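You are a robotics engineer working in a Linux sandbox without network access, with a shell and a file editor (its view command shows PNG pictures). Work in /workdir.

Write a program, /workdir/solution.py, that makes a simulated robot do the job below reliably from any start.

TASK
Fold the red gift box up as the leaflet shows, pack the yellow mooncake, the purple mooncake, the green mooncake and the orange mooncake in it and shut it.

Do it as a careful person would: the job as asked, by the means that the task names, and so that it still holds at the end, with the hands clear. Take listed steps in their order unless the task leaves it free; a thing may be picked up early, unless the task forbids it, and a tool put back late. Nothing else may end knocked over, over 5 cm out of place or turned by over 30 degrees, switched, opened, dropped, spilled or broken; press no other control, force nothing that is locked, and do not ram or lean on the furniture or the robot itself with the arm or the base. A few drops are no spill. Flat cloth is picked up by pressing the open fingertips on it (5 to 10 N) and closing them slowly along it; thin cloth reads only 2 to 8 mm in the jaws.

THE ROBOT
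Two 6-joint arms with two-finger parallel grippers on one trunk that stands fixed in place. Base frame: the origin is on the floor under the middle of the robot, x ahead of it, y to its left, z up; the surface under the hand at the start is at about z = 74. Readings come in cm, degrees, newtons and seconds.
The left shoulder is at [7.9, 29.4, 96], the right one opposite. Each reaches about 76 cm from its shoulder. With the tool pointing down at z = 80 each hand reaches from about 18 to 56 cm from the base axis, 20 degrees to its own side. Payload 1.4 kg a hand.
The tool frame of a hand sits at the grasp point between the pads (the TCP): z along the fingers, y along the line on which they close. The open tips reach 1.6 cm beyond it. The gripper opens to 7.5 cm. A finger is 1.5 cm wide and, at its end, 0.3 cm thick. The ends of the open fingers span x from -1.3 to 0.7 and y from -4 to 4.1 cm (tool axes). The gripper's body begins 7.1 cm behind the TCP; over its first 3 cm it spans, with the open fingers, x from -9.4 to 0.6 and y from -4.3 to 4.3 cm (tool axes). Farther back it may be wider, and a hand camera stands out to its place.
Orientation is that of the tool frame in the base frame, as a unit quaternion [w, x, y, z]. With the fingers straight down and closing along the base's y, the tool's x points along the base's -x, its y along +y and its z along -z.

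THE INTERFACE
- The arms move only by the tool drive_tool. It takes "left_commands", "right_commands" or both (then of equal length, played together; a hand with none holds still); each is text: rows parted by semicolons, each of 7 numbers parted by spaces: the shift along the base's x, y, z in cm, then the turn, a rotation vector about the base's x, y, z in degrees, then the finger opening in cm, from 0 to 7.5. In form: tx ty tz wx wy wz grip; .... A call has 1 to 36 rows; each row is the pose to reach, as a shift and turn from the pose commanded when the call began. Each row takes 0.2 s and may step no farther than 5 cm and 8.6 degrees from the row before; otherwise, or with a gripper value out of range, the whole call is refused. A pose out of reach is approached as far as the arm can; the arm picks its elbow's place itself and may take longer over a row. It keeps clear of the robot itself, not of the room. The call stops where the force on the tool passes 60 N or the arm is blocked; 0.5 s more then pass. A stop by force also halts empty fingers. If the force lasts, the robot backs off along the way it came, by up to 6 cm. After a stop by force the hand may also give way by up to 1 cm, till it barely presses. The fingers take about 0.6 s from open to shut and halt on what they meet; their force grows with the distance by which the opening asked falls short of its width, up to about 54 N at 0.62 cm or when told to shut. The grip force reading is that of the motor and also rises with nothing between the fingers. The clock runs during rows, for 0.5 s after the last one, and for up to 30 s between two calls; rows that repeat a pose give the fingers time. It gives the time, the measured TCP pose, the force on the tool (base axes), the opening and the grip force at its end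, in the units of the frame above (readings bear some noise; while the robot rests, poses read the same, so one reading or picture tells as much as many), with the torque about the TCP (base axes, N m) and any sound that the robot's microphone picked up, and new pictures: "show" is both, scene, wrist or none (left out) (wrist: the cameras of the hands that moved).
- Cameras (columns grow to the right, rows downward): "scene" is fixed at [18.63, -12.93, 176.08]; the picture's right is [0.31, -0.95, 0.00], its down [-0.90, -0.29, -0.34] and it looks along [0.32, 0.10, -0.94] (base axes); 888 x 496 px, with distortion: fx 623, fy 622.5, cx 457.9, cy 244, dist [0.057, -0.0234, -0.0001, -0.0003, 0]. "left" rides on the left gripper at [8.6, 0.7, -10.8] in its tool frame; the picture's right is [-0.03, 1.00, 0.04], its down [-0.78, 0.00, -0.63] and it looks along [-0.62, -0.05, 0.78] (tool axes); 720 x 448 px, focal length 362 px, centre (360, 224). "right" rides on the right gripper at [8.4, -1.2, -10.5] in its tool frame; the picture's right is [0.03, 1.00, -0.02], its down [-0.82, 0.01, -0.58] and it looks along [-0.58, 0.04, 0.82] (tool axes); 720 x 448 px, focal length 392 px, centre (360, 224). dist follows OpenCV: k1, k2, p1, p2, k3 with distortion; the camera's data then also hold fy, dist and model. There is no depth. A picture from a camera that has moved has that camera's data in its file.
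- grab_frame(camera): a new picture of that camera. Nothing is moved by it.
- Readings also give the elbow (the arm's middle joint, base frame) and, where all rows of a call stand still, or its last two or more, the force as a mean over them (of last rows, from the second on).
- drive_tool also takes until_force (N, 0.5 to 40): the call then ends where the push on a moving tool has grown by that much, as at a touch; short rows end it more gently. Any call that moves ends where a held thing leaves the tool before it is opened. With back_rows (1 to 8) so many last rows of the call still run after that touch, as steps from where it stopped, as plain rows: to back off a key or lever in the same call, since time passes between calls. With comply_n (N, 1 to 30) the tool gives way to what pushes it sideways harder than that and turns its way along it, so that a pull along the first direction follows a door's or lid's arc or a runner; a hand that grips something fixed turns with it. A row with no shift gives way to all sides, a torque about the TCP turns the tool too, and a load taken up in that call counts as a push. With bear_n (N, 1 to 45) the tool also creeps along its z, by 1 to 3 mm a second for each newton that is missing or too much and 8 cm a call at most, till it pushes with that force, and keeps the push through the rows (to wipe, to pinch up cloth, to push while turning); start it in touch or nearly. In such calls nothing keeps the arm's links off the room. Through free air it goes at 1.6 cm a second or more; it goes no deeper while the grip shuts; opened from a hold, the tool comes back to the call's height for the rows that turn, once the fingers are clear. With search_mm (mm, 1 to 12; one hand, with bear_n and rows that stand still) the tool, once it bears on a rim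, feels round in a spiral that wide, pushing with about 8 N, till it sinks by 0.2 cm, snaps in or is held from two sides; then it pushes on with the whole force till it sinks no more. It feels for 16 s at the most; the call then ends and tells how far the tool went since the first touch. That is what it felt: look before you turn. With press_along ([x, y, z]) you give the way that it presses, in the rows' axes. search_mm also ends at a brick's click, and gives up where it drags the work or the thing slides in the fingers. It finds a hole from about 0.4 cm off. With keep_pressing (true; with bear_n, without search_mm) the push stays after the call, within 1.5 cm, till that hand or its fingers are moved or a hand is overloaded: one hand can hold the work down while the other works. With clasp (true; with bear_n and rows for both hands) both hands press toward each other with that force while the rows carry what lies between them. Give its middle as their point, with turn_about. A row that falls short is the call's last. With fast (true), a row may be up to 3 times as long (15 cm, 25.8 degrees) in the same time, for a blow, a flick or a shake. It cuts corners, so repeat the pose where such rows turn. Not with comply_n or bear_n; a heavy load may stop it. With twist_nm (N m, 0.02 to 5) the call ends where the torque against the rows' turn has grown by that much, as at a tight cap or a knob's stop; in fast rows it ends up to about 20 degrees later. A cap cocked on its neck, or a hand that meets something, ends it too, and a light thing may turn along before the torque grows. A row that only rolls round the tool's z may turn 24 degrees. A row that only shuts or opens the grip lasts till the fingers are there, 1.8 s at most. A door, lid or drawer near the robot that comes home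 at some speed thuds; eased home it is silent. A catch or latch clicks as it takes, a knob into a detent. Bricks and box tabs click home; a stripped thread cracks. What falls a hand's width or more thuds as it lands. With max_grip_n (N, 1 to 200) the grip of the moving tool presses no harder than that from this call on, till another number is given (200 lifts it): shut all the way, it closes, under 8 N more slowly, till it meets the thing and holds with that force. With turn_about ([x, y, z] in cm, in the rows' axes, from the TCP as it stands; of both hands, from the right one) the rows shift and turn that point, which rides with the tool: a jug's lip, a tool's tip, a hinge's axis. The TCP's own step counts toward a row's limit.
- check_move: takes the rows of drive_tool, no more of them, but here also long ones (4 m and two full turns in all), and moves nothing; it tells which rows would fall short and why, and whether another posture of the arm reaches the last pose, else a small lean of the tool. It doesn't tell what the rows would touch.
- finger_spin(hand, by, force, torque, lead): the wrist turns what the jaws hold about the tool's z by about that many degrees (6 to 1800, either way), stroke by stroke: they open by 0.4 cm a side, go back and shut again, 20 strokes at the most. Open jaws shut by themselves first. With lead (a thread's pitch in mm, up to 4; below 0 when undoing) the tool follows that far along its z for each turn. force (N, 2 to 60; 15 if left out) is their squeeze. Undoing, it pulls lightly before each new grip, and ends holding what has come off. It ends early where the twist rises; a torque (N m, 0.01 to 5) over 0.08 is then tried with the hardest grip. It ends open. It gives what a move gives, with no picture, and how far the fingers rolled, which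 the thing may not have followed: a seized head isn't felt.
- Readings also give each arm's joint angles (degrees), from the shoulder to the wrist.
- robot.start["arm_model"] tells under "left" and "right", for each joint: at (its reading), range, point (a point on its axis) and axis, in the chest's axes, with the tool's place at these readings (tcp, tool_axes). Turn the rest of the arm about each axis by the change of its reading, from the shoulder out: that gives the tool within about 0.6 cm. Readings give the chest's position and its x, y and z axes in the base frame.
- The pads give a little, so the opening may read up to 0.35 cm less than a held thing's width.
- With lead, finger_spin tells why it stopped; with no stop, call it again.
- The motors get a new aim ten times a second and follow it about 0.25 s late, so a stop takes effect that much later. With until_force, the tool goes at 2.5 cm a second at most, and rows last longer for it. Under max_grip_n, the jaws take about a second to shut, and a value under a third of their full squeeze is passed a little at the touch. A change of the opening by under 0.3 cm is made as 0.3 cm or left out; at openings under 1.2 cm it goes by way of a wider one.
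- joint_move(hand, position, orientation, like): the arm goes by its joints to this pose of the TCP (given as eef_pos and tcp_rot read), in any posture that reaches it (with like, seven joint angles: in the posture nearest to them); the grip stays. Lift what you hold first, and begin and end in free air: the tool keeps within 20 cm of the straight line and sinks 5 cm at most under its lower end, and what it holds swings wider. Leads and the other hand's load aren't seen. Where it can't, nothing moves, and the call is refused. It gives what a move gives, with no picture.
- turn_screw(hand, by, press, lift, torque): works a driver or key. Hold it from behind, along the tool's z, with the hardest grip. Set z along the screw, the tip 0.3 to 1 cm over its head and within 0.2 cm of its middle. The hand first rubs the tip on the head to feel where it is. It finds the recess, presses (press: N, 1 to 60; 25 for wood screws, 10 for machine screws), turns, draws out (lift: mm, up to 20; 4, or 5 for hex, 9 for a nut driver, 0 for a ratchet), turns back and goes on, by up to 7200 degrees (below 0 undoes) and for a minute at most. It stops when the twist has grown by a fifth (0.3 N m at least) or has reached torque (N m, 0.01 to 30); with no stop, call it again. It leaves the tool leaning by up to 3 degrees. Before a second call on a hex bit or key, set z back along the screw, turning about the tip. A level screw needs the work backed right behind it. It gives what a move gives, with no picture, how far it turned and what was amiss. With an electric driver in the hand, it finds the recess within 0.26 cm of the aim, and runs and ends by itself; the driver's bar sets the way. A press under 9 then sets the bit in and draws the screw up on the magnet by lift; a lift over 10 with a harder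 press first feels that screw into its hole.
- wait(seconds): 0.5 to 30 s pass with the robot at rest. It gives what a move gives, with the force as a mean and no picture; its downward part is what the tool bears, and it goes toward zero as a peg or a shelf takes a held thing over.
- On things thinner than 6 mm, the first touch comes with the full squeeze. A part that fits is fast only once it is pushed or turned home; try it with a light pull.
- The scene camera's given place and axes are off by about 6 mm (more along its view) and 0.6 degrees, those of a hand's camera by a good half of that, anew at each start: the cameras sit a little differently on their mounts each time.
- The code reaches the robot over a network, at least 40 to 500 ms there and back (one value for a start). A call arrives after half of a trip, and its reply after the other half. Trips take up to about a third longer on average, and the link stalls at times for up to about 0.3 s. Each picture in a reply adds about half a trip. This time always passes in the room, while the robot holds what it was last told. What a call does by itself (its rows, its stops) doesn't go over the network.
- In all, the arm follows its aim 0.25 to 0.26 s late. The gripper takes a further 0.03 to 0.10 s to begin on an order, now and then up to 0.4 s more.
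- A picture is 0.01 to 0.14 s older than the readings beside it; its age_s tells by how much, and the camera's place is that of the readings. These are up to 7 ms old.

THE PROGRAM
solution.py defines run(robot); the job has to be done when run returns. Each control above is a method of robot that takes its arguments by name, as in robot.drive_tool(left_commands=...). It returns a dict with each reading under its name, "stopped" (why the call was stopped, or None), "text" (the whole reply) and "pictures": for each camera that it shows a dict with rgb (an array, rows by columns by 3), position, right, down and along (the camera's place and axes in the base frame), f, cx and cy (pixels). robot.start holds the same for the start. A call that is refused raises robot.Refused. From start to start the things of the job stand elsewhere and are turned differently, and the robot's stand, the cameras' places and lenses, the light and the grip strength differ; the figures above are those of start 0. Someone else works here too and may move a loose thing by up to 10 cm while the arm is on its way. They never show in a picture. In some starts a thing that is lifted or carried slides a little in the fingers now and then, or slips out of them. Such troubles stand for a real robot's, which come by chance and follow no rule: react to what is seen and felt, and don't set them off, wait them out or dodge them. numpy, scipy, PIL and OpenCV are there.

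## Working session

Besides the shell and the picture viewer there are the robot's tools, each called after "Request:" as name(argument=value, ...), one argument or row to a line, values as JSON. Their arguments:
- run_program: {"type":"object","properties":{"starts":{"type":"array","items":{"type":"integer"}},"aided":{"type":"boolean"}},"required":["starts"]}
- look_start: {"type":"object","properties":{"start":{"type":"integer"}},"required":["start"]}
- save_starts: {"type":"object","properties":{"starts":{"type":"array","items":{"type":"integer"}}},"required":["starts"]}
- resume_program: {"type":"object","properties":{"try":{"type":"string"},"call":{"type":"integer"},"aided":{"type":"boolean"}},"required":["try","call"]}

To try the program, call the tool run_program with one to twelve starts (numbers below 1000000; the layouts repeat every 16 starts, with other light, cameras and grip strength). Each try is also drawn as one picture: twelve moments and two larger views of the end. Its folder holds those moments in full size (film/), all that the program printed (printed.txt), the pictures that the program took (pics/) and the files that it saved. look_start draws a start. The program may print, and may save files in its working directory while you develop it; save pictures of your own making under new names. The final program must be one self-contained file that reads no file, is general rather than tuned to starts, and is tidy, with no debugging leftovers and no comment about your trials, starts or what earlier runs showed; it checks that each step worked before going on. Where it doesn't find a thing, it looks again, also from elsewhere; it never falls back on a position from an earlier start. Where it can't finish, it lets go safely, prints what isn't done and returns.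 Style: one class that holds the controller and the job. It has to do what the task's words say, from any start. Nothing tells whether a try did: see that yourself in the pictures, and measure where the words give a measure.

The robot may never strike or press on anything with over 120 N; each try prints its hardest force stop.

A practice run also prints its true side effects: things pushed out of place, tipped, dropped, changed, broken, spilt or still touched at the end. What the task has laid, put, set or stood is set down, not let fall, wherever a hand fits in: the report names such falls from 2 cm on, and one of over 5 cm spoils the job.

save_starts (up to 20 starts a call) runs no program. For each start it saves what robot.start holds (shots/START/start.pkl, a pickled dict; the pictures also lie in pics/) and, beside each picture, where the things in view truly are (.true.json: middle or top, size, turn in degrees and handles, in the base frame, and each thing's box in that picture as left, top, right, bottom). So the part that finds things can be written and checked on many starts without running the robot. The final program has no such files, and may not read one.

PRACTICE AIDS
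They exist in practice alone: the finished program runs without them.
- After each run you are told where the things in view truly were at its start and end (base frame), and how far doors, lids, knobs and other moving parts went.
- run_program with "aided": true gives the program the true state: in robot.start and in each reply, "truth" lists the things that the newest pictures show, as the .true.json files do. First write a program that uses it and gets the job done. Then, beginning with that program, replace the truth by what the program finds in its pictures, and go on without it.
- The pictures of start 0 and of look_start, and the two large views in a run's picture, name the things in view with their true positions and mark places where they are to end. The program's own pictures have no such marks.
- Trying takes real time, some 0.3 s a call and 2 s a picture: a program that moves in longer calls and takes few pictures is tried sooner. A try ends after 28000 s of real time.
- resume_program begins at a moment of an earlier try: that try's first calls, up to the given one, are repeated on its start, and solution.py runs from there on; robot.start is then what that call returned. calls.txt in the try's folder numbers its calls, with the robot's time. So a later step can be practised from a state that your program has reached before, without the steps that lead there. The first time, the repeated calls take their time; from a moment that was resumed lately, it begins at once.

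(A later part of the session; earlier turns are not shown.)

```bash
cd /workdir && cat src/d_job.py
```

```text
    # ------------------------------------------------------------------------ handling

    def park(self, hand):
        self.travel(hand, Way((33, 34, 97), tool(0, 15), 7.5), WORLD)
        self.idle.add(hand)

    @staticmethod
    def gazing(axes, target, distance=30):
        """The waypoint from which the hand's camera has the target in clear view beside the open fingers."""
        return Way(target - axes @ (distance * np.array([-.42, 0, .9]) + EYE), axes, 7.5)

    def survey(self):
        """Finds the blank and learns, by looking at it from several sides, where the hands truly are."""
        views = [self.view(camera, picture) for camera, picture in self.robot.start['pictures'].items()]
        self.find_blank(views)
        self.observe(views=views)
        self.find_leaflet(views)
        self.park('right')
        seen = []
        for hand in SIDE:
            views = []
            for yaw, ahead, inward, distance in ((-10, 20, 25, 30), (-65, 25, 0, 30), (-30, 25, -15, 34), (15, 10, 25, 34)):
                self.travel(hand, self.roomiest(hand, [
                    self.gazing(tool(yaw - SIDE[hand] * self.state[3] - round_by, ahead, inward), (x, 3, 0), distance)
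                    for x in (5, 10) for round_by in (0, 25, -25, 50)]))
                views.append(self.view(hand))
                self.observe(views=views[-1:])
            self.find_fingertips(views)
            self.travel(hand, Way((38, 30, 99), tool(-25, 30), 7.5), WORLD)
            seen.append(self.view(hand))
            self.park(hand)
        seen.append(self.view('scene'))
        if self.observe(views=seen[-1:]) < .5:
            raise Unfinished('the blank is not to be seen')
        self.find_leaflet(seen)
        self.table_front = self.on_table(self.obstacles('left')[0].data)[:, 0].min() + 2

    def hold_down(self, hand, at, axes, grip, force):
        """Pins the card to the table."""
        spot = np.array([*at, CARD])
        self.travel(hand, Way(spot + 4 * Z, axes, grip))
        self.move(hand, Way(spot + Z), Way(spot), Way(), Way(push=-force * Z), speed=1)
        self.holding.add(hand)

    def hold_floor(self, hand, wall=90):
        """Pins the box by its floor, clear of the lid up to this angle of the back wall."""
        ways = [Way(np.array([x, 3, CARD]), tool(yaw, ahead, inward), 0, -24 * Z) for x in (-1, -3) for ahead in (25, 35)
                for yaw, inward in ((-45, 0), (-15, 0), (-50, -15), (-75, -15), (-75, -28), (-100, -28), (-100, 0))]
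        way = self.roomiest(hand, ways, 4.5, angles={'back wall': wall})
        self.hold_down(hand, way.at[:2], way.axes, way.grip, 24)

    def slide_box(self, hand, goal):
        """Slides the box, which the hand has pinched, over the table to a place."""
        start, push = self.state[:4].copy(), self.frame(hand)[1].T @ self.push[hand]
        self.move(hand, Way(push=0 * Z))
        held = Way(*self.tip(hand))
        span = goal[:3] + turn(Z * goal[3]) @ held.at - start[:3] - turn(Z * start[3]) @ held.at
        places = np.linspace(start, goal, 3 + int(np.linalg.norm(span) / .8 + abs(goal[3] - start[3]) / 3))
        self.play(hand, [(self.solve(hand, held._replace(at=held.at + .1 * Z), place), self.grip[hand], 0 * Z) for place in places])
        self.state[:4] = goal + np.r_[(self.frame(hand, goal)[1] @ (self.tip(hand, place=goal)[0] - held.at))[:2], 0, 0]
        self.move(hand, held._replace(push=push))
        self.expect(slide=2)

    def astride_flap(self, hand, flap, angle, grip=0, away=0):
        """The waypoint with the jaws astride a wing or the tuck of the raised lid."""
        x, y = (RIDGE + 2.2, 6.2) if flap == 'tuck flap' else (FLOOR_X + WALL + 4.5, LID_Y + 2.8)
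        spin, shift = self.posed(hand, flap, {flap: angle})
        axes = spin @ turn(Y * 90) @ tool(-90, np.interp(self.angle('back wall'), (55, 80), (88, 72)))
        return Way(spin @ (x, y + away, CARD / 2) + shift, axes, grip)

    def take_flap(self, hand, flap):
        self.travel(hand, self.astride_flap(hand, flap, self.angle(flap), 4, 6))
        self.move(hand, self.astride_flap(hand, flap, self.angle(flap), 4), speed=1)
        self.settle(hand)
        self.pinch(hand)

    def leave_flap(self, hand):
        at, axes = self.tip(hand, self.aim[hand])
        self.move(hand, Way(grip=3), Way(), Way(at - 6 * axes[:, 2]))

    def slide_blank(self, hand, goal):
        wing = hand + ' lid wing'
        self.park(OTHER[hand])
        self.take_flap(hand, wing)
        self.slide_box(hand, goal)
        self.leave_flap(hand)
        self.inspect(hand, 'back wall')

    def slide_tray(self, hand, goal):
        self.park(OTHER[hand])
        if self.locked:
            self.hold_wall(hand)
        else:
            self.hold_front(hand, 0)
        self.slide_box(hand, goal)
        self.inspect(hand, 'front wall')

    def let_go(self, hand, opening=2.6):
        """Eases the push, opens the jaws and draws the hand up and back."""
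        at, axes = self.tip(hand)
        self.holding.discard(hand)
        self.move(hand, Way(push=0 * Z), Way(grip=max(self.width(hand), opening)), Way(), Way(at - 3 * axes[:, 2] + 5 * Z))
        self.idle.add(hand)

    def lever(self, hand, panel, spot, length, axes):
        """Bends a flat flap up: one finger pins the card at a spot of the crease, the other's pad lifts the edge."""
        span, edge = min(7.5, length + 1.6), np.array([spot[0], spot[1] + length, 0])

        def tilted(angle, about, reach, **more):
            return Way(about + turn(X * angle) @ Y * reach, turn(X * angle) @ axes, **more)

        def levered(angle):
            return tilted(angle, edge - span * Y + CARD * Z, span / 2, push=-26 * Z)

        self.park(OTHER[hand])
        beside = tilted(-4.5, edge + .9 * Y, -span / 2, grip=span)
        self.travel(hand, beside._replace(at=beside.at + 4 * Z))
        self.move(hand, Way(beside.at + Z), speed=1)
        self.settle(hand)
        self.contact[hand] = outer = Y @ axes * SIDE[hand] * span / 2
        self.move(hand, Way(beside.at - .15 * Z), Way(), Way(push=-3 * Z), Way(beside.at + (0, -1.6, -.15), push=(0, -2.5, -3)), speed=.4)
        edge[1] = self.tip(hand)[0][1] + span / 2
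        self.move(hand, tilted(-4, edge, -span / 2, push=(0, -2, -8)), Way(push=(0, -1.5, -26)))
        steps = list(np.linspace(-2.2, -.2, 5))     # the jaws close bit by bit as the load passes to the inner finger
        for angle in np.arange(-3.5, 6, .5):
            self.contact[hand] = outer * np.interp(angle, (-4, -.5), (1, -1))
            self.move(hand, tilted(angle, edge, -span / 2), Way())
            while steps and max(turn_of(self.tip(hand)[1] @ axes.T)[0], angle - 5) > steps[0]:
                self.play(hand, [(self.aim[hand], self.grip[hand] - .31, self.push[hand])] * 2, max_grip_n=10)
                span, steps = self.width(hand), steps[1:]
            if not steps:
                break
        self.move(hand, *map(levered, np.r_[angle:angle + 4:.5, angle + 5:48:9j]))
        self.dwell(3)
        self.move(hand, *map(levered, np.linspace(48, 24, 5)))
        self.move(hand, Way(grip=span, push=-2 * Z), Way(grip=7.5, push=0 * Z))
        self.move(hand, Way(self.tip(hand)[0] + (0, 2, 5)), speed=1)
        self.expect({panel: 18}, slide=2)
        self.inspect(hand, panel)

    def inspect(self, hand, *panels, otherwise=None):
        """Looks at these panels, from further sides too while their creases stay in doubt."""
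        spin, shift = self.posed(hand, panels[0], {})
        target = spin[:, :2] @ (PANELS[panels[0]].outline.mean(0) * (1, SIDE[hand])) + shift
        distance, aheads = 32, (15, 0, 30, 45, 60)
        if target[2] > 6:
            target, distance, aheads = np.array([3, 1, min(target[2], 11)]), 37, (40, 25, 55)
        for yaw, inward in ((-60, 0), (-20, 20), (-95, 0)):
            self.travel(hand, self.roomiest(hand, [self.gazing(tool(yaw, ahead, inward), target, distance) for ahead in aheads]))
            self.idle.add(hand)
            if self.observe(hand, 'scene', otherwise=otherwise) < SURE:
                self.refind()
            elif all(self.doubt[CREASE[name], CREASE[name]] < 16 for name in panels):
                break

    def refind(self):
        """Searches for a box that is not as expected, and sets it down again if it has rocked back."""
        hands = [hand for hand in SIDE if hand in self.idle]
        for hand in hands:
            self.travel(hand, self.gazing(tool(-55, 25), (42, 0, TABLE), 42), WORLD)
            self.idle.add(hand)
        views, state, doubt, results = [self.view(camera) for camera in (*hands, 'scene')], self.state, self.doubt, []
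        for rock in (0, self.angle('back wall')):
            self.state, self.doubt = self.search(views, np.r_[state[:ROCK], rock]), doubt.copy()
            self.expect({name: self.angle(name) for name in CREASE if abs(self.angle(name)) > 8 and name not in self.locked}, 2)
            results.append((self.observe(views=views), self.state, self.doubt))
        share, self.state, self.doubt = max(results, key=lambda result: result[0])
        if share < SURE:
            self.state, self.doubt = state, doubt
            raise Unfinished('the box is not to be made out')
        if self.state[ROCK] > 10:
            arc = [Way(FLOOR_X * X + turn(Y * rock) @ (-7, 3, CARD), tool(-70, 25, 15), 0)
                   for rock in np.linspace(self.state[ROCK] + 20, 0, 9)]
            self.travel('left', arc[0])
            self.move('left', *arc, speed=.6)
            self.state[ROCK] = 0
            self.let_go('left')
            self.expect(slide=2)

    def squeeze(self, hand, force):
        self.play(hand, [(self.aim[hand], 0, self.push[hand])] * 5, max_grip_n=force)

    def pinch(self, hand, force=50, thickness=CARD):
        self.squeeze(hand, force)
        if not thickness / 3 < self.width(hand) < thickness + .6:
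            raise Unfinished(f'the {hand} hand has missed the card')

    def dwell(self, seconds=5):
        """Gives a bent crease the time to set."""
        self.take(self.robot.wait(seconds=seconds))

    def posed(self, hand, panel, angles):
        """The turn and the shift of a panel at these crease angles, in the terms of the hand's waypoints."""
        mirror = np.array([1, SIDE[hand], 1])
        spin, shift = (part[NAMES.index(panel)] for part in panel_frames(np.r_[WORLD, self.bent(angles)[4:]]))
        return mirror[:, None] * spin * mirror, shift * mirror

    def hooked(self, hand, panel, edge, angles, hook, depth, gap=0):
        """The waypoint at which the pad of the hindmost finger bears a panel's edge, and later its tip the face.

        `hook` gives the axes, the opening, and the push toward the panel's crease and on its face."""
        spin, shift = self.posed(hand, panel, angles)
        out = np.cross(Z, PANELS[panel].axis) * (1, SIDE[hand], 1)
        spoke, face = spin @ out, spin[:, 2]
        on_pad = spoke @ out > -hook.axes[:, 2] @ out
        forward = -np.sign(hook.axes[:, 1] @ out) * hook.axes[:, 1]
        pad = np.cross(forward, np.cross(out, Z)) if on_pad else spoke
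        at = spin @ (*edge, 0) + shift - depth * pad - (gap + .1) * face + forward * hook.grip / 2
        return hook._replace(at=at, push=np.array([-spoke, face]).T @ hook.push * (gap <= 0))

    def against(self, hand, panel, spot, angle, axes, gap=0):
        """The waypoint at which the shut fingers hold a panel at an angle, near a spot of its outside."""
        index, (_, pivot, hinge, outline) = NAMES.index(panel), PANELS[panel]
        mirror = np.array([1, SIDE[hand], 1])
        spin, shift = (part[index] for part in panel_frames(np.r_[WORLD, self.bent({panel: angle})[4:]]))
        spin, spot = mirror[:, None] * spin, np.array([*spot, 0]) * mirror
        edges = FINGER_EDGES @ axes.T @ spin
        level = edges[FINGER_EDGES[:, 2] == 0]
        weights = np.exp(5 * level[:, 2])
        tip = spot - weights @ level / weights.sum()
        edges += tip
        over = (BOUNDS[index, :, :2] @ edges[:, :2].T < BOUNDS[index, :, 2:]).all(0)
        tip[2] -= edges[over, 2].max(initial=0) + gap
        strain = max(0, angle - max(self.angle(panel), set_after(angle))) * (gap <= 0)
        force = SPRING * np.ptp(outline @ hinge[:2]) * strain / np.cross(hinge, spot - pivot)[2]
        return Way(spin @ tip + shift * mirror, axes, 0, force * spin[:, 2])

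    @staticmethod
    def spread(way, grip):
        """The waypoint with the jaws open and the inner finger where the shut ones were."""
        return way._replace(at=way.at + way.axes[:, 1] * grip / 2, grip=grip)

    @staticmethod
    def on_wing(lid, wing, out, grip, wall=None):
        """The waypoint with the jaws astride a wing, for these slopes of the lid, the wing and the back wall."""
        wall = lid if wall is None else wall
        rise, face = turn(-Y * lid)[:, ::2].T
        spoke, across = cos(wing) * Y + sin(wing) * face, sin(wing) * Y - cos(wing) * face
        along = -cos(12) * spoke + sin(12) * rise
        at = ((FLOOR_X, LID_Y, CARD / 2) + turn(-Y * wall) @ X * WALL + 6.5 * rise + out * spoke
              - across * (grip - CARD) / 2)
        return Way(at, np.array([np.cross(across, along), across, along]).T, grip, face * wall / 30)

    def on_side_flap(self, slope, out, grip):
        way = self.on_wing(0, slope, out, grip)
        return Way(way.at + (-19, FLOOR_Y + WALL + WALL_TOP - LID_Y, 0), way.axes @ turn(-Y * 18), grip)

    def bend_side_flap(self, hand):
        flap = hand + ' inner wall'
        self.bend(flap, 10, lambda: self.lever(hand, flap, (.3, FLOOR_Y + WALL + WALL_TOP), FLAP - WALL - WALL_TOP, tool(0, 25)))

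    def hold_side_flap(self, hand):
        self.bend_side_flap(hand)
        under, lift = self.on_side_flap(37, 0, 4.5), min(1.1, self.angle(hand + ' inner wall') / 21)
        self.travel(hand, under._replace(at=under.at + (0, 8, 3)))
        self.move(hand, Way(under.at + (0, 7.5, lift)), speed=.7)
        self.settle(hand)
        self.move(hand, Way(under.at + (0, 3.8, lift)), Way(self.on_side_flap(37, 0, 1.5).at + (0, 3.6, lift + .2), grip=1.5),
                  self.on_side_flap(37, 3.6, CARD), speed=.5)
        self.pinch(hand)

    def drag_blank(self, hand, goal):
        """Draws the flat blank to a place by the end of a side flap."""
        self.hold_side_flap(hand)
        self.slide_box(hand, self.state[:4] - 2.5 * np.r_[turn(Z * self.leaflet[3]) @ X, 0])
        self.slide_box(hand, goal)
        self.leave_flap(hand)
        self.inspect(hand, 'back wall')

    def lift_back_wall(self, hand):
        """Lifts the lid, and the back wall with it, by one of its wings."""
        helper, wing = OTHER[hand], hand + ' lid wing'
        if self.angle(wing) < 15:
            self.lever(hand, wing, (20, LID_Y), WING, tool(0, 33))
        under, lift = self.on_wing(0, 37, 0, 4.5), np.clip(self.angle(wing) / 33, .4, .8)
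        self.travel(hand, under._replace(at=under.at + (0, 7.5, 3)))
< truncated lines 277-324 >
...)
        self.move(helper, Way(FLOOR_X * X + spin @ (at - FLOOR_X * X), spin @ axes))
        self.move(hand, self.spread(Way(np.array([-9, 4.3, 1.6]), tool(-90, 32, -44)), 5), speed=1)
        self.move(helper, Way(grip=3.5))
        self.pinch(hand)
        self.leave_flap(helper)
        self.park(helper)
        self.move(hand, self.astride_front(hand, 55), speed=.7)
        self.swing_front_wall(hand, 55, 110, (2, 4.3, 32))

    def fold_front_wall(self, hand):
        """Folds the standing front wall far over by its corner, where the hand passes beside the lid."""
        hold, start = (3.6, 8.1, 52), max(self.angle('front wall'), 55)
        way = self.astride_front(hand, start, 4.5, hold)
        self.travel(hand, way._replace(at=way.at - 6 * way.axes[:, 2]))
        self.move(hand, way, speed=1)
        self.settle(hand)
        self.pinch(hand)
        self.slide_box(hand, np.r_[42, self.state[1:3], 3 * SIDE[hand]])
        self.swing_front_wall(hand, start, 141, hold)

    def swing_front_wall(self, hand, start, most, hold):
        def swing(*ends):
            self.move(hand, *(self.astride_front(hand, angle, 0, hold)._replace(push=-max(0, angle - rest) / 18 * Z)
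                              for angle in np.linspace(*ends, 9)), speed=.7)

        rest = set_after(most)
        swing(start, most)
        self.dwell(8)
        swing(most, rest)
        self.expect({'front wall': rest})
        self.leave_flap(hand)
        self.inspect(hand, 'front wall')

    def steady(self, hand, hold, panel):
        """Has the other hand take hold of the box, unless it has one, and looks how the panel lies then."""
        if OTHER[hand] not in self.holding:
            self.expect()
            self.inspect(hand, panel)
            hold(OTHER[hand])
            self.expect()
            self.inspect(hand, panel)

    def fold_ear(self, hand, wall, angle=150):
        """Turns an ear of a standing wall in, and so far beyond that it stays along the floor's edge."""
        ear, end = f'{hand} {wall} ear', END[wall]

        def behind(angle, gap=0):
            axes = tool(np.clip((angle - 35) / 2, 0, 50), 0, 55) if end > 0 else tool(-85, 48, np.interp(angle, (50, 140), (-22, 15)))
            return self.against(hand, ear, (9.5 * end, EAR_Y + 4.2), angle, axes, gap)

        self.steady(hand, self.hold_front, ear)
        start = min(self.angle(ear), 0) - 10 * (end < 0)
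        first = behind(start, 1.2)
        self.travel(hand, first._replace(at=first.at + (0, 4, 3)))
        self.move(hand, Way(first.at + ((0, 3.6, 0) if end > 0 else (-1, 5, 0))), first)
        self.follow(hand, map(behind, np.arange(angle, start + 10, -14)[::-1]))
        self.dwell()
        self.move(hand, *(behind(a, .3) for a in np.linspace(angle - 10, 60, 6)))
        self.move(hand, Way(self.tip(hand)[0] + (0, 2, 4)))
        self.expect({ear: set_after(angle)})
        self.inspect(hand, ear)

    def astride_ear(self, hand, wall, fold=90, grip=0):
        ear = hand + ' back ear'
        spin, shift = self.posed(hand, ear, {'back wall': wall, ear: fold})
        return Way(spin @ (9.5, EAR_Y + 3.5, CARD / 2) + shift, tool(0, wall - 46), grip)

    def hold_ear(self, hand):
        """Pinches the back wall's folded ear, the handle by which the wall is righted and the box held."""
        way = self.astride_ear(hand, self.angle('back wall'), self.angle(hand + ' back ear'), 3)
        self.travel(hand, way._replace(at=way.at - 5.5 * way.axes[:, 2]))
        self.move(hand, way, speed=1)
        self.settle(hand)
        self.pinch(hand)
        self.holding.add(hand)
        self.lower_ear(hand, 72)

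    def lower_ear(self, hand, wall):
        """Turns the back wall to an angle by the ear that the hand holds."""
        at, hinge, start = self.tip(hand)[0], PANELS['back wall'].pivot, self.angle('back wall')
        for angle in np.linspace(start, wall, 3)[1:]:
            spin = turn(Y * (start - angle))
            self.move(hand, Way(hinge + spin @ (at - hinge), tool(0, angle - 46), 0, (30 - angle) / 7 * Z), speed=.5)
        self.expect({'back wall': wall, hand + ' back ear': 90}, 1, 5)

    def hold_front(self, hand, force=18):
        """Pins the box at the foot of the front wall, which the jaws hold a little short of upright."""
        def astride(angle, height, grip):
            return self.astride_front(hand, angle, grip, (height, 4.3, 32))

        start = self.angle('front wall')
        self.travel(hand, astride(start, 8.5, 3.5))
        self.move(hand, astride(start, 5, 3.5), astride(84, 2, 3), speed=1)
        self.settle(hand)
        self.move(hand, astride(84, 1.2, 1.5), speed=.5)
        self.pinch(hand, 30)
        self.move(hand, astride(84, .3, 0), Way(push=-force * Z))
        self.holding.add(hand)
        self.expect({'front wall': 84}, 1, 3)

    def raise_side(self, hand):
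        """Stands a side wall up by the edge of its inner half."""
        chain = [f'{hand} {name}' for name in SIDE_WALL]
        self.steady(hand, self.hold_wall if self.locked else self.hold_front, chain[2])
        start = [self.angle(name) for name in chain]

        def lifted(angle, gap=0):
            angles = dict(zip(chain, np.maximum(start, (angle, angle / 6, 20 * (angle > 5)))))
            hook = Way(None, tool(0, 22, np.interp(angle, (30, 90), (50, 32))), 4.5, (0, angle / 80))
            return self.hooked(hand, chain[2], (-1, FLOOR_Y + FLAP), angles, hook, 2.6, gap)

        first = lifted(0)
        first.at[2] = max(first.at[2], 2.2)
        self.travel(hand, Way(first.at + (0, 3.5, 3), first.axes, first.grip))
        self.move(hand, Way(first.at + 3.5 * Y), speed=.7)
        self.settle(hand)
        self.move(hand, first, Way(), Way(), *map(lifted, range(10, 91, 10)), speed=.7)
        self.dwell()
        self.move(hand, *(lifted(angle, .6) for angle in range(80, 39, -10)))
        at = self.tip(hand)[0]
        self.move(hand, Way(at + (0, 2.5, 1)), Way(at + (0, 3, 5)))
        self.expect({chain[0]: 50, chain[2]: 20})
        self.inspect(hand, chain[0], chain[2])

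    def roll_side(self, hand):
        """Rolls a side wall's inner half over the ears with one finger while the other holds the outer half."""
        chain = [f'{hand} {name}' for name in SIDE_WALL]
        start = [self.angle(name) for name in chain]

        def rolled(outer, bend, lean, gap=0):
            bend = max(bend, start[1] + start[2] - 10)
            top = max(bend / 3, bend - 90)
            spin, shift = self.posed(hand, chain[2], dict(zip(chain, (outer, top, bend - top))))
            at = spin @ (np.interp(bend, (30, 110), (.5, 1.2)), FLOOR_Y + FLAP - 1.5, -.2 - gap) + shift
            across = (.2 + gap + (FLOOR_Y - at[1]) * sin(outer) + at[2] * cos(outer)) / sin(outer + lean)
            return self.spread(Way(at, tool(0, 47, lean), push=-3 * Z * (bend > 100)), across if bend > outer + 7 else 6)

        first = rolled(start[0], start[1] + start[2], 40, 1.5)
        self.travel(hand, first._replace(at=first.at + (0, 2, 2)))
        self.move(hand, first)
        self.settle(hand)
        self.move(hand, rolled(55, 15, 40), rolled(60, 20, 40), rolled(70, 25, 40), rolled(82, 28, 40), rolled(86, 50, 40), speed=.7)
        for bend, lean in ((70, 36), (90, 30), (110, 24), (135, 18), (155, 10), (170, 0)):
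            self.move(hand, rolled(88, bend, lean), speed=.5, max_grip_n=10)
            if bend == 110 and hand == self.first:
                self.lower_ear(OTHER[hand], 91)
        self.squeeze(hand, 10)
        self.squeeze(hand, 40)
        self.holding.add(hand)
        self.expect(dict(zip(chain, (90, 58, 122))), 1, 2)

    def seat_tabs(self, hand):
        """Presses the rolled wall down with the palm while the inner finger alone holds its tabs over the slots."""
        def bearing_down(force, outward=0, gap=0):
            axes = tool(0, 47) @ turn(-X * .7 * outward)
            return Way((-3.4, 9.4, WALL + 2 * CARD + gap) - axes @ HEEL, axes, 2.2, outward * Y - force * Z)

        self.clicks, self.contact[hand] = 0, HEEL
        self.move(OTHER[hand], Way(push=-20 * Z))
        for outward in (8, 10, 7, 11, 9):
            self.move(hand, bearing_down(0, outward, .7), Way(), Way(), Way(), speed=.4)
            for force in (6, 14, 22, 29, 35):
                if not self.clicks:
                    self.move(hand, bearing_down(force, outward), speed=.4)
                    self.dwell(1.5)
            seated = self.clicks > 0
            if seated:
                self.move(hand, bearing_down(34, 5))
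                self.dwell(4)
            self.move(hand, bearing_down(15), bearing_down(0), bearing_down(0, 0, .6))
            self.squeeze(hand, 40)
            if seated:
                break
        self.move(OTHER[hand], Way(push=0 * Z))
        return self.clicks > 0

    def hold_wall(self, hand):
        """Pins the finished tray by its side wall, in front of the wing."""
        way = Way(np.array([-1.5, EAR_Y, 3.9]), tool(0, 46), 3)
        self.travel(hand, way._replace(at=way.at + (-2, 0, 4.5)))
        self.move(hand, way, speed=1)
        self.settle(hand)
        self.pinch(hand, 50, 3 * CARD)
        self.move(hand, Way(push=-16 * Z))
        self.holding.add(hand)

    def twist(self, hand, flap, most):
        """Pinches a flap of the raised lid and turns it to an angle."""
        rest = set_after(most)
        self.steady(hand, self.hold_wall, 'lid')
        self.take_flap(hand, flap)
        self.move(hand, *(self.astride_flap(hand, flap, angle) for angle in np.linspace(self.angle(flap), most, 9)), speed=.7)
        self.dwell()
        self.move(hand, *(self.astride_flap(hand, flap, angle) for angle in np.linspace(most, rest, 4)))
        self.leave_flap(hand)
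        self.expect({flap: rest})
        self.inspect(hand, flap, 'lid')

    def fold_wing(self, hand):
        """Turns a wing round onto the lid and presses it flat there, so that it springs back only to upright."""
        wing = hand + ' lid wing'
        self.bend(wing, 45, lambda: self.twist(hand, wing, 104))
        self.steady(hand, self.hold_wall, 'lid')
        spin, shift = self.posed(hand, 'lid', {})
        crease = spin @ (FLOOR_X + WALL + 4.8, LID_Y, 0) + shift

        def sweeping(before, beside, grip, push=(0, 0)):
            return self.spread(Way(crease + (-before, beside, 0), tool(-90, 71), push=-np.array([*push, 0])), grip)

        self.travel(hand, sweeping(3.3, 6.5, 5.2))
        self.move(hand, sweeping(3.3, 3, 5.2))
        self.follow(hand, [sweeping(3.7, 1, 5.2, (.8, 2.5)), sweeping(3.7, 0, 5.2, (.2, 3)),
                           sweeping(3.5, -1.3, 4.6, (0, 3)), sweeping(2.7, -2.4, 3, (0, 3))])
        self.move(hand, sweeping(1.2, -3.1, 1.3, (0, 1.5)), speed=.6, max_grip_n=50)
        self.dwell(10)
        self.move(hand, sweeping(3, -2.5, 4), sweeping(3.7, 0, 5), sweeping(3.7, 6, 5))
        self.expect({wing: 100})
        self.inspect(hand, wing)

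    def hold_rim(self, hand):
        """Pins the tray by the top of its side wall, from outside the sweep of the lid."""
        way = Way(np.array([-3.3, 9.2, WALL + .8]), tool(-90, 66), 4)
        self.travel(hand, way._replace(at=way.at + (0, 2, 3)))
        self.move(hand, Way(way.at + .7 * Z), speed=.7)
        self.settle(hand)
        self.move(hand, Way(way.at - .2 * Z), Way(), Way(push=-20 * Z), speed=.4)
        self.holding.add(hand)
        if self.tip(hand)[0][2] < WALL - 2:
            raise Unfinished(f'the {hand} hand has slipped off the wall')

    def astride_ridge(self, hand, lid, tuck, gap=0):
        """The waypoint with one fingertip on the tuck and, once the lid is low enough, the other on the lid."""
        angles, points, faces = {'lid': lid, 'tuck flap': tuck, 'back wall': 90}, [], []
        for panel, x in (('tuck flap', 3.2), ('lid', -2.3)):
            spin, shift = self.posed(hand, panel, angles)
            points.append(spin @ (RIDGE + x, -1, -.2) + shift)
            faces.append(spin[:, 2])
        span = points[1] - points[0]
        axes = tool(-90, np.interp(lid, (0, 45), (42, 20)), -max(-8, bearing(span[0], span[2])))
        way = Way(points[0] - gap * axes[:, 2], axes, push=(faces[0] * (tuck - 45) / 14 + faces[1] * lid / 30) * (gap <= 0))
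        return self.spread(way, np.linalg.norm(span))

    def open_lid(self, hand):
        """Stands the lid up again, with a finger's pad under the tuck that has stayed outside."""
        def under(lid, gap=0, away=0):
            spin, shift = self.posed(hand, 'tuck flap', {'lid': lid})
            axes = turn(-Y * min(lid + self.angle('tuck flap'), 85)) @ tool(-90, 72)
            push = spin[:, 2] * min(0, lid - 50) / 25 * (gap <= 0)
            return self.spread(Way(spin @ (RIDGE + 3.3, 5.5 + away, CARD + gap) + shift, axes, push=push), 5.5)

        self.steady(hand, self.hold_rim, 'lid')
        start = self.angle('lid')
        self.travel(hand, under(start, 2.7, 6))
        self.settle(hand)
        self.move(hand, under(start, 2.7), under(start), speed=.7)
        self.steer(hand, map(under, np.linspace(start, -14, 10)))
        self.dwell(10)
        self.move(hand, under(0, 1), under(10, 1.5), under(10, 1.5, 6))
        self.expect({'lid': 10, 'tuck flap': 50})
        self.inspect(hand, 'tuck flap', 'lid')

    def on_lid(self, hand, lid, force, lean=0):
        """The waypoint with the fingertips pressing on the lid, close to its ridge."""
        spin, shift = self.posed(hand, 'lid', {'lid': lid, 'back wall': 90})
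        axes, grip = tool(-90, 20, -lean), 4.6 - lean / 55
        return Way(spin @ (RIDGE - 2.3, -1, -.2) + shift - axes[:, 1] * grip / 2, axes, grip, force * spin[:, 2])

    def shut_lid(self, hand):
        """Lowers the lid and bends the tuck in behind the front wall."""
        self.steady(hand, self.hold_rim, 'lid')
        lid, tuck = self.angle('lid'), self.angle('tuck flap')
        path = np.r_[np.linspace((lid, tuck), (52, 68), 8), np.linspace((52, 75), (55, 114), 7), np.linspace((57, 114), (72, 106), 6)]
        self.travel(hand, self.astride_ridge(hand, lid, tuck, 2))
        self.move(hand, self.astride_ridge(hand, lid, tuck, .2), speed=.6)
        self.steer(hand, [self.astride_ridge(hand, *angles) for angles in path])
        self.move(hand, self.on_lid(hand, 74, 3, 40), speed=.7)
        self.release()
        self.move(hand, *(self.on_lid(hand, lid, 4, lean) for lid, lean in ((80, 27), (83, 17), (86, 8), (88, 0))), speed=.4)
        self.press_lid(hand)

    def press_lid(self, hand):
        if hand in self.idle:
            self.travel(hand, self.on_lid(hand, self.angle('lid') - 15, 0))
        self.move(hand, self.on_lid(hand, 90, 4), speed=.4)
        self.move(hand, self.on_lid(hand, 91, 15))
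        self.dwell(10)
        self.lid_home = self.tip(hand)[0][2] < WALL + .6
        self.let_go(hand)
        self.expect({'lid': 90, 'tuck flap': 90}, spread=8)
        self.inspect(hand, 'lid', otherwise={'lid': 55, 'tuck flap': 55})
```

```bash
cd /workdir && sed -n 272,330p src/d_job.py
```

```text
        helper, wing = OTHER[hand], hand + ' lid wing'
        if self.angle(wing) < 15:
            self.lever(hand, wing, (20, LID_Y), WING, tool(0, 33))
        under, lift = self.on_wing(0, 37, 0, 4.5), np.clip(self.angle(wing) / 33, .4, .8)
        self.travel(hand, under._replace(at=under.at + (0, 7.5, 3)))
        self.hold_floor(helper)
        self.move(hand, Way(under.at + (0, 7, lift)), Way(under.at + (0, 4.5, lift)),
                  self.on_wing(0, 37, 3.5, 4.5), self.on_wing(0, 40, 1.8, 3), self.on_wing(0, 42, 1.8, CARD), speed=.7)
        self.pinch(hand, 25)
        for part in np.linspace(0, 1, 13)[1:].reshape(3, 4):
            self.move(hand, *(self.on_wing(78 * t, 42, 1.8, 0, 95 * t) for t in part), speed=1)
        self.dwell()
        self.move(hand, Way(grip=3, push=0 * Z), self.on_wing(50, 35, 2.5, 3)._replace(push=0 * Z), Way(self.on_wing(50, 30, 8, 3).at))
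        self.expect({wing: 25, 'back wall': 40})
        self.inspect(hand, 'back wall', wing)
        self.let_go(helper)

    def push_back_wall(self, hand, angle=112):
        """Reaches in behind the half-raised back wall and folds it beyond upright."""
        helper, start = OTHER[hand], self.angle('back wall')

        def behind(angle, gap=0):
            way = self.against(hand, 'back wall', (11.6, 7), angle, tool(0, 0, 60), gap=gap)
            return self.spread(way, 3 * (angle < 85 and not gap))

        entry = np.array([14, 8, 2.1]) if start < 45 else behind(start, 1.5).at
        self.hold_floor(helper, angle)
        self.travel(hand, Way(entry + (0, 10, 3), behind(0).axes, 3))
        self.move(hand, Way(entry + 8 * Y), Way(entry))
        self.move(hand, *map(behind, np.linspace(max(50, start), angle, 12)), speed=.7)
        self.dwell(8)
        self.move(hand, *(behind(a, .3) for a in np.linspace(angle, set_after(angle) - 10, 8)))
        self.move(hand, Way(self.tip(hand)[0] + (1, 11, 2)))
        self.expect({'back wall': set_after(angle)})
        self.inspect(hand, 'back wall')

    def astride_front(self, hand, angle, grip=0, hold=(2, 4.3, 32)):
        """The waypoint with the jaws astride the front wall; `hold` gives their height on it, their Y and their lean outward."""
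        height, y, lean = hold
        spin, shift = self.posed(hand, 'front wall', {'front wall': angle})
        return Way(spin @ (-FLOOR_X - height, y, CARD / 2) + shift, tool(-90, lean, angle - 90), grip)

    def lift_front_wall(self, hand):
        """Takes the flat front wall in the jaws, while the other hand tips the box back by a side flap."""
        helper, spin = OTHER[hand], turn(Y * 15)
        self.hold_side_flap(helper)
        self.expect()
        self.inspect(hand, 'front wall')
        before = self.spread(Way(np.array([-14, 4.3, 1.7]), tool(-90, 32, -30)), 7.5)
        self.travel(hand, before._replace(at=before.at + 3 * Z))
        self.move(hand, before, speed=1)
        self.settle(hand)
        at, axes = self.tip(helper, self.aim[helper])
        self.move(helper, Way(FLOOR_X * X + spin @ (at - FLOOR_X * X), spin @ axes))
        self.move(hand, self.spread(Way(np.array([-9, 4.3, 1.6]), tool(-90, 32, -44)), 5), speed=1)
        self.move(helper, Way(grip=3.5))
        self.pinch(hand)
        self.leave_flap(helper)
        self.park(helper)
```

```bash
cd /workdir && cat src/c_move.py
```

```text
    # ------------------------------------------------------------------------ moving

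    def frame(self, hand, place=None):
        """Origin and axes in which a hand's waypoints are given; the right hand's are mirrored."""
        place = self.state if place is None else place
        return np.array(place[:3]), turn(Z * place[3]) * (1, SIDE[hand], 1)

    def tip(self, hand, motors=None, place=None):
        """Where the fingertips are, in the terms of the hand's waypoints."""
        origin, frame = self.frame(hand, place)
        at, axes = true_links(self.state, hand, self.motors(hand) if motors is None else motors)[3]
        return frame.T @ (at - origin), frame.T @ axes * (1, SIDE[hand], 1)

    def solve(self, hand, way, place=None):
        """The motor angles that truly bring the fingertips to a waypoint."""
        origin, frame = self.frame(hand, place)
        error, foot = self.state[ARM[hand]], shoulder(hand)
        base = turn(error[3:6])
        at = foot + base.T @ (origin + frame @ way.at - foot - error[:3])
        axes = base.T @ (frame @ way.axes * (1, SIDE[hand], 1)) @ turn(-error[12:])
        return solve_arm(hand, at, axes, error[6:12])

    def clearance(self, hand, motors, grip, obstacles, bare=0):
        """The arm's gaps to the cakes and the other arm, the box, the table, the trunk, the leaflet and the walls.

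        The last `bare` cm of the fingers may touch the box and the table."""
        card, spheres = obstacles
        body = self.body(hand, motors, grip)
        at, radius = body[:, :3], body[:, 3]
        counts = np.r_[np.tile(-FINGER[:, 2] > bare, 2), np.ones(len(body) - 2 * len(FINGER), bool)]
        x, y, z = ((at - self.leaflet[:3]) @ turn(Z * self.leaflet[3])).T
        stand = np.c_[z * sin(LEAFLET_LEAN) - x * cos(LEAFLET_LEAN), np.abs(y) - LEAFLET_HALF,
                      z - LEAFLET_LENGTH * cos(LEAFLET_LEAN)] - 1
        gaps = [(cdist(at, spheres[:, :3]) - spheres[:, 3]).min(1) - radius,
                (card.query(at, distance_upper_bound=12)[0] - radius - CARD)[counts],
                (at[:, 2] - radius - self.state[2])[counts]]
        for outside in (np.maximum(TRUNK[0] - at, at - TRUNK[1]), stand):
            gaps.append(np.linalg.norm(np.maximum(outside, 0), axis=1) + np.minimum(outside.max(1), 0) - radius)
        gaps[3] = np.r_[gaps[3], (np.linalg.norm(at - shoulder(hand) + 2 * Z, axis=1) - radius - 7)[:-len(UPPER_LINK)]]
        gaps[4] = np.r_[gaps[4], TABLE_HALF - np.abs(y) - radius]
        return np.array([gap.min() for gap in gaps])

    def bent(self, angles):
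        """The estimate with some creases at other angles."""
        state = self.state.copy()
        for name, angle in (angles or {}).items():
            state[CREASE[name]] = angle
        return state

    def obstacles(self, hand, angles=None):
        turns, shifts = panel_frames(self.bent(angles))
        card = np.einsum('pij,pj->pi', turns[FACES[0], :, :2], FACES[1]) + shifts[FACES[0]]
        return cKDTree(card), np.vstack([self.body(OTHER[hand]), self.cake_spheres()])

    def things(self, but=None):
        """The obstacles without a cake and without the other arm, which can make way."""
        return self.obstacles('left')[0], np.vstack([np.zeros(4), self.cake_spheres(but)])

    def room(self, hand, way, obstacles, bare=0, place=None):
        """How freely a hand takes a pose: its least gap, less what it misses the pose by."""
        motors = self.solve(hand, way, place)
        at, axes = self.tip(hand, motors, place)
        miss = 3 * np.linalg.norm(at - way.at) + np.linalg.norm(turn_of(axes @ way.axes.T)) / 5
        gap = min(self.clearance(hand, motors, way.grip, obstacles, bare).min(), 2)
        if way.push is not None:
            asked = motors + self.give(hand, motors, self.frame(hand, place)[1] @ way.push)
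            gap = min(gap, self.clearance(hand, asked, way.grip, obstacles)[3])
        return gap - miss

    def roomiest(self, hand, ways, bare=0, place=None, angles=None):
        """The first of the poses that leave the most room."""
        obstacles = self.obstacles(hand, angles)
        return max(ways, key=lambda way: round(self.room(hand, way, obstacles, bare, place), 1))

    def give(self, hand, motors, push):
        """How far the soft joints give under a push."""
        arm = links(hand, motors)[3][1] @ self.contact[hand]
        return np.degrees(jacobian(hand, motors).T @ np.r_[push + .6 * Z, np.cross(arm, push * Z)] / 100 / STIFFNESS)

    def command(self, hand, motors, push):
        """The pose to ask for: beyond the wanted one by what the joints stick, sag and give."""
        friction = np.array([.3, .3 + .024 * np.linalg.norm(jacobian(hand, motors)[:2, 0]), .9, 1.05, .85, 1])
        aim = motors + friction * self.drag[hand] + self.give(hand, motors, push) + self.trim[hand]
        tip, axes = links(hand, np.clip(aim, LOWEST - 2, HIGHEST + 2))[3]
        return tip - TCP_TO_TIP * axes[:, 2], axes

    def drive(self, hand, poses, **options):
        """One call through as many of the poses as it takes; tells how many are done and why it ended early."""
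        origin, axes = self.commanded[hand]
        path, (at, spin) = [], self.commanded[hand]
        for i, (goal, goal_spin, grip) in enumerate(poses[:36]):
            shift, swing = goal - at, turn_of(goal_spin @ spin.T)
            count = 1 + int(max(np.linalg.norm(shift) / 4.8, np.linalg.norm(swing) / 8.4))
            path += [(at + shift * t, turn(swing * t) @ spin, grip, int(i + t)) for t in np.arange(1, count + 1) / count]
            at, spin = goal, goal_spin
        path = path[:36]
        text = ';'.join(' '.join(f'{number:.3f}' for number in (*(at - origin), *turn_of(spin @ axes.T), grip))
                        for at, spin, grip, _ in path)
        self.take(self.robot.drive_tool(**{hand + '_commands': text}, **options))
        why = self.reading['stopped'] or ''.join(self.reading[key] for key in self.reading if 'out of reach' in key)
        if not why:
            self.commanded[hand] = path[-1][:2]
            return path[-1][3], ''
        for halted in SIDE if self.reading['stopped'] else [hand]:
            self.commanded[halted] = self.read_tcp(halted)
            self.adrift.add(halted)
        row = re.search(r'row (\d+)', why)
        return path[min(int(row[1]), len(path)) - 1][3] if row else 0, why

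    def play(self, hand, rows, **options):
        """Drives a hand through rows of motor angles, opening and push (base axes)."""
        poses = []
        for motors, grip, push in rows:
            self.drag[hand] = np.clip(self.drag[hand] + (motors - self.aim[hand]) / .4, -1, 1)
            self.aim[hand], self.grip[hand], self.push[hand] = motors, grip, push
            poses.append((*self.command(hand, motors, push), np.clip(grip, 0, 7.5)))
        stops = 0
        while poses:
            done, why = self.drive(hand, poses, **options)
            poses, stops = poses[done:], stops + bool(why)
            if stops > 3 or (self.reading['stopped'] and 'left the tool' not in why):
                self.aim[hand], self.push[hand] = self.motors(hand), np.zeros(3)
                raise Unfinished(f'the {hand} hand was stopped: {why}')
            if self.reading['stopped']:
                other = OTHER[hand]
                self.drive(other, [(*self.command(other, self.aim[other], self.push[other]), self.grip[other])])

    def settle(self, hand):
        """Takes up, in free air, what the joints have stayed off their aim."""
        for _ in range(4):
            miss = self.aim[hand] - self.motors(hand)
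            if np.linalg.norm(jacobian(hand, self.aim[hand])[:3] @ np.radians(miss)) < .12 or hand in self.adrift:
                break
            drag = np.where(np.abs(miss) > .12, np.sign(miss), self.drag[hand])
            self.trim[hand] += np.clip(miss, -1, 1) * np.where(drag * self.drag[hand] > .6, .6, -.4)
            self.drag[hand] = np.where(drag * self.drag[hand] > .6, self.drag[hand], .8 * drag)
            self.play(hand, [(self.aim[hand], self.grip[hand], self.push[hand])])

    def regain(self, hand):
        """After a stop the robot's commanded pose is unknown; a move by the joints sets it anew."""
        at, axes = self.command(hand, self.aim[hand], np.zeros(3))
        x, y, z, w = Rotation.from_matrix(axes).as_quat()
        try:
            self.take(self.robot.joint_move(hand=hand, position=at.tolist(), orientation=[w, x, y, z],
                                            like=self.reading[hand + '_joint angles']))
        except self.robot.Refused:
            return
        self.commanded[hand] = at, axes
        self.adrift.discard(hand)

    def rows(self, hand, ways, speed=1.5, place=None):
        """Rows along straight lines through the waypoints, at `speed` cm a row."""
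        frame = self.frame(hand, place)[1]
        last = Way(*self.tip(hand, self.aim[hand], place), self.grip[hand], frame.T @ self.push[hand])
        rows = []
        for way in ways:
            way = Way(*(old if new is None else np.asarray(new, float) for old, new in zip(last, way)))
            shift, spin, gain = way.at - last.at, turn_of(way.axes @ last.axes.T), way.push - last.push
            count = 1 + int(max(np.linalg.norm(shift) / speed, np.linalg.norm(spin) / 6,
                                np.linalg.norm(gain) / 3, abs(way.grip - last.grip) / 2 / speed))
            for t in np.arange(1, count + 1) / count:
                motors = self.solve(hand, Way(last.at + shift * t, turn(spin * t) @ last.axes), place)
                rows.append((motors, last.grip + (way.grip - last.grip) * t, frame @ (last.push + gain * t)))
            last = way
        return rows

    def move(self, hand, *ways, speed=1.5, place=None, **options):
        self.play(hand, self.rows(hand, ways, speed, place), **options)

    def follow(self, hand, ways):
        """Pushes card along the waypoints, step by step, and harder by as much as the fingertips lag."""
        extra = 0
        for way in ways:
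            along = way.push / (np.linalg.norm(way.push) + 1e-9)
            self.move(hand, way._replace(push=way.push + extra * along), speed=.7)
            slope = jacobian(hand, self.aim[hand])[:3].T @ self.frame(hand)[1] @ along
            lag = (self.tip(hand, self.aim[hand])[0] - self.tip(hand)[0]) @ along
            extra = np.clip(extra + .8 * lag / max(.3, (slope ** 2 / STIFFNESS).sum() / 100), -2, 5)

    def steer(self, hand, ways):
        """Like `follow`, for card that gives way in any direction; the other hand holds the box against the push."""
        extra, down = np.zeros(3), self.push[OTHER[hand]] * Z
        for way in ways:
            self.move(OTHER[hand], Way(push=down - .8 * (way.push + extra) * X))
            self.move(hand, way._replace(push=way.push + extra), speed=.7)
            slope = jacobian(hand, self.aim[hand])[:3].T @ self.frame(hand)[1]
            lag = self.tip(hand, self.aim[hand])[0] - self.tip(hand)[0]
            if np.linalg.norm(lag) > 2:
                raise Unfinished(f'the {hand} hand is held up')
            extra += .8 * np.linalg.solve(slope.T / STIFFNESS @ slope / 100 + .2 * np.eye(3), lag)
            extra /= max(1, np.linalg.norm(extra) / 4)
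        self.move(OTHER[hand], Way(push=down))

    @staticmethod
    def sweep(hand, stops):
        """Evenly spaced motor angles through the stops."""
        path = []
        for a, b in zip(stops, stops[1:]):
            rate = jacobian(hand, (a + b) / 2) @ np.radians(b - a)
            count = 1 + int(max(np.linalg.norm(rate[:3]) / 2.5, np.degrees(np.linalg.norm(rate[3:])) / 7,
                                np.abs(b - a).max() / 8))
            path += list(np.linspace(a, b, count + 1)[1:])
        return path

    def route(self, hand, goal, grip):
        """Motor angles through free air to the goal, and the least gaps once the hand is under way."""
        obstacles = self.obstacles(hand)
        ends, grips = (self.aim[hand], goal), (self.grip[hand], grip)
        poses = [links(hand, end)[3] for end in ends]
        wanted = [min(2, self.clearance(hand, *end, obstacles).min()) for end in zip(ends, grips)]
        chance = np.random.default_rng(0)
        best = None
        for attempt in range(60):
            lift = Z * (2 + attempt % 5 * 4) + chance.normal(size=(2, 3)) * min(attempt // 5 * 2, 7)
            vias = [solve_arm(hand, at + by, axes) for (at, axes), by in zip(poses, lift)] if attempt else []
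            path = self.sweep(hand, [ends[0], *vias, ends[1]])
            path = [(motors, grips[2 * i + 2 > len(path)]) for i, motors in enumerate(path)]
            gaps = np.array([self.clearance(hand, *row, obstacles) for row in path])
            steps = np.arange(len(path))
            short = np.minimum(2, np.minimum(wanted[0] + .3 * steps, wanted[1] + .3 * steps[::-1])) - gaps.min(1)
            cost = (np.maximum(short, 0) ** 2).sum() + .02 * len(path)
            if best is None or cost < best[0]:
                best = cost, path, gaps[len(path) // 3:].min(0)
            if short.max() < .3:
                break
        return best[1:]

    def travel(self, hand, way, place=None):
        """Brings the hand to a waypoint, round whatever stands between; an idle other hand makes way."""
        if hand in self.holding:
            self.let_go(hand)
        grip, goal = self.grip[hand] if way.grip is None else way.grip, self.solve(hand, way, place)
        self.idle.discard(hand)
        path, gaps = self.route(hand, goal, grip)
        other = self.body(OTHER[hand])
        near = min((cdist(body[:, :3], other[:, :3]) - body[:, 3:] - other[:, 3]).min()
                   for body in (self.body(hand, *row) for row in path[len(path) // 3:]))
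        if near < 4 and OTHER[hand] in self.idle:
            self.park(OTHER[hand])
            path, gaps = self.route(hand, goal, grip)
        if gaps[[0, 2, 3]].min() < -1:
            raise Unfinished(f'the {hand} hand has no free way')
        self.trim[hand], self.contact[hand] = np.zeros(6), np.zeros(3)
        self.play(hand, [(*row, np.zeros(3)) for row in path])
        if hand in self.adrift:
            self.regain(hand)
```

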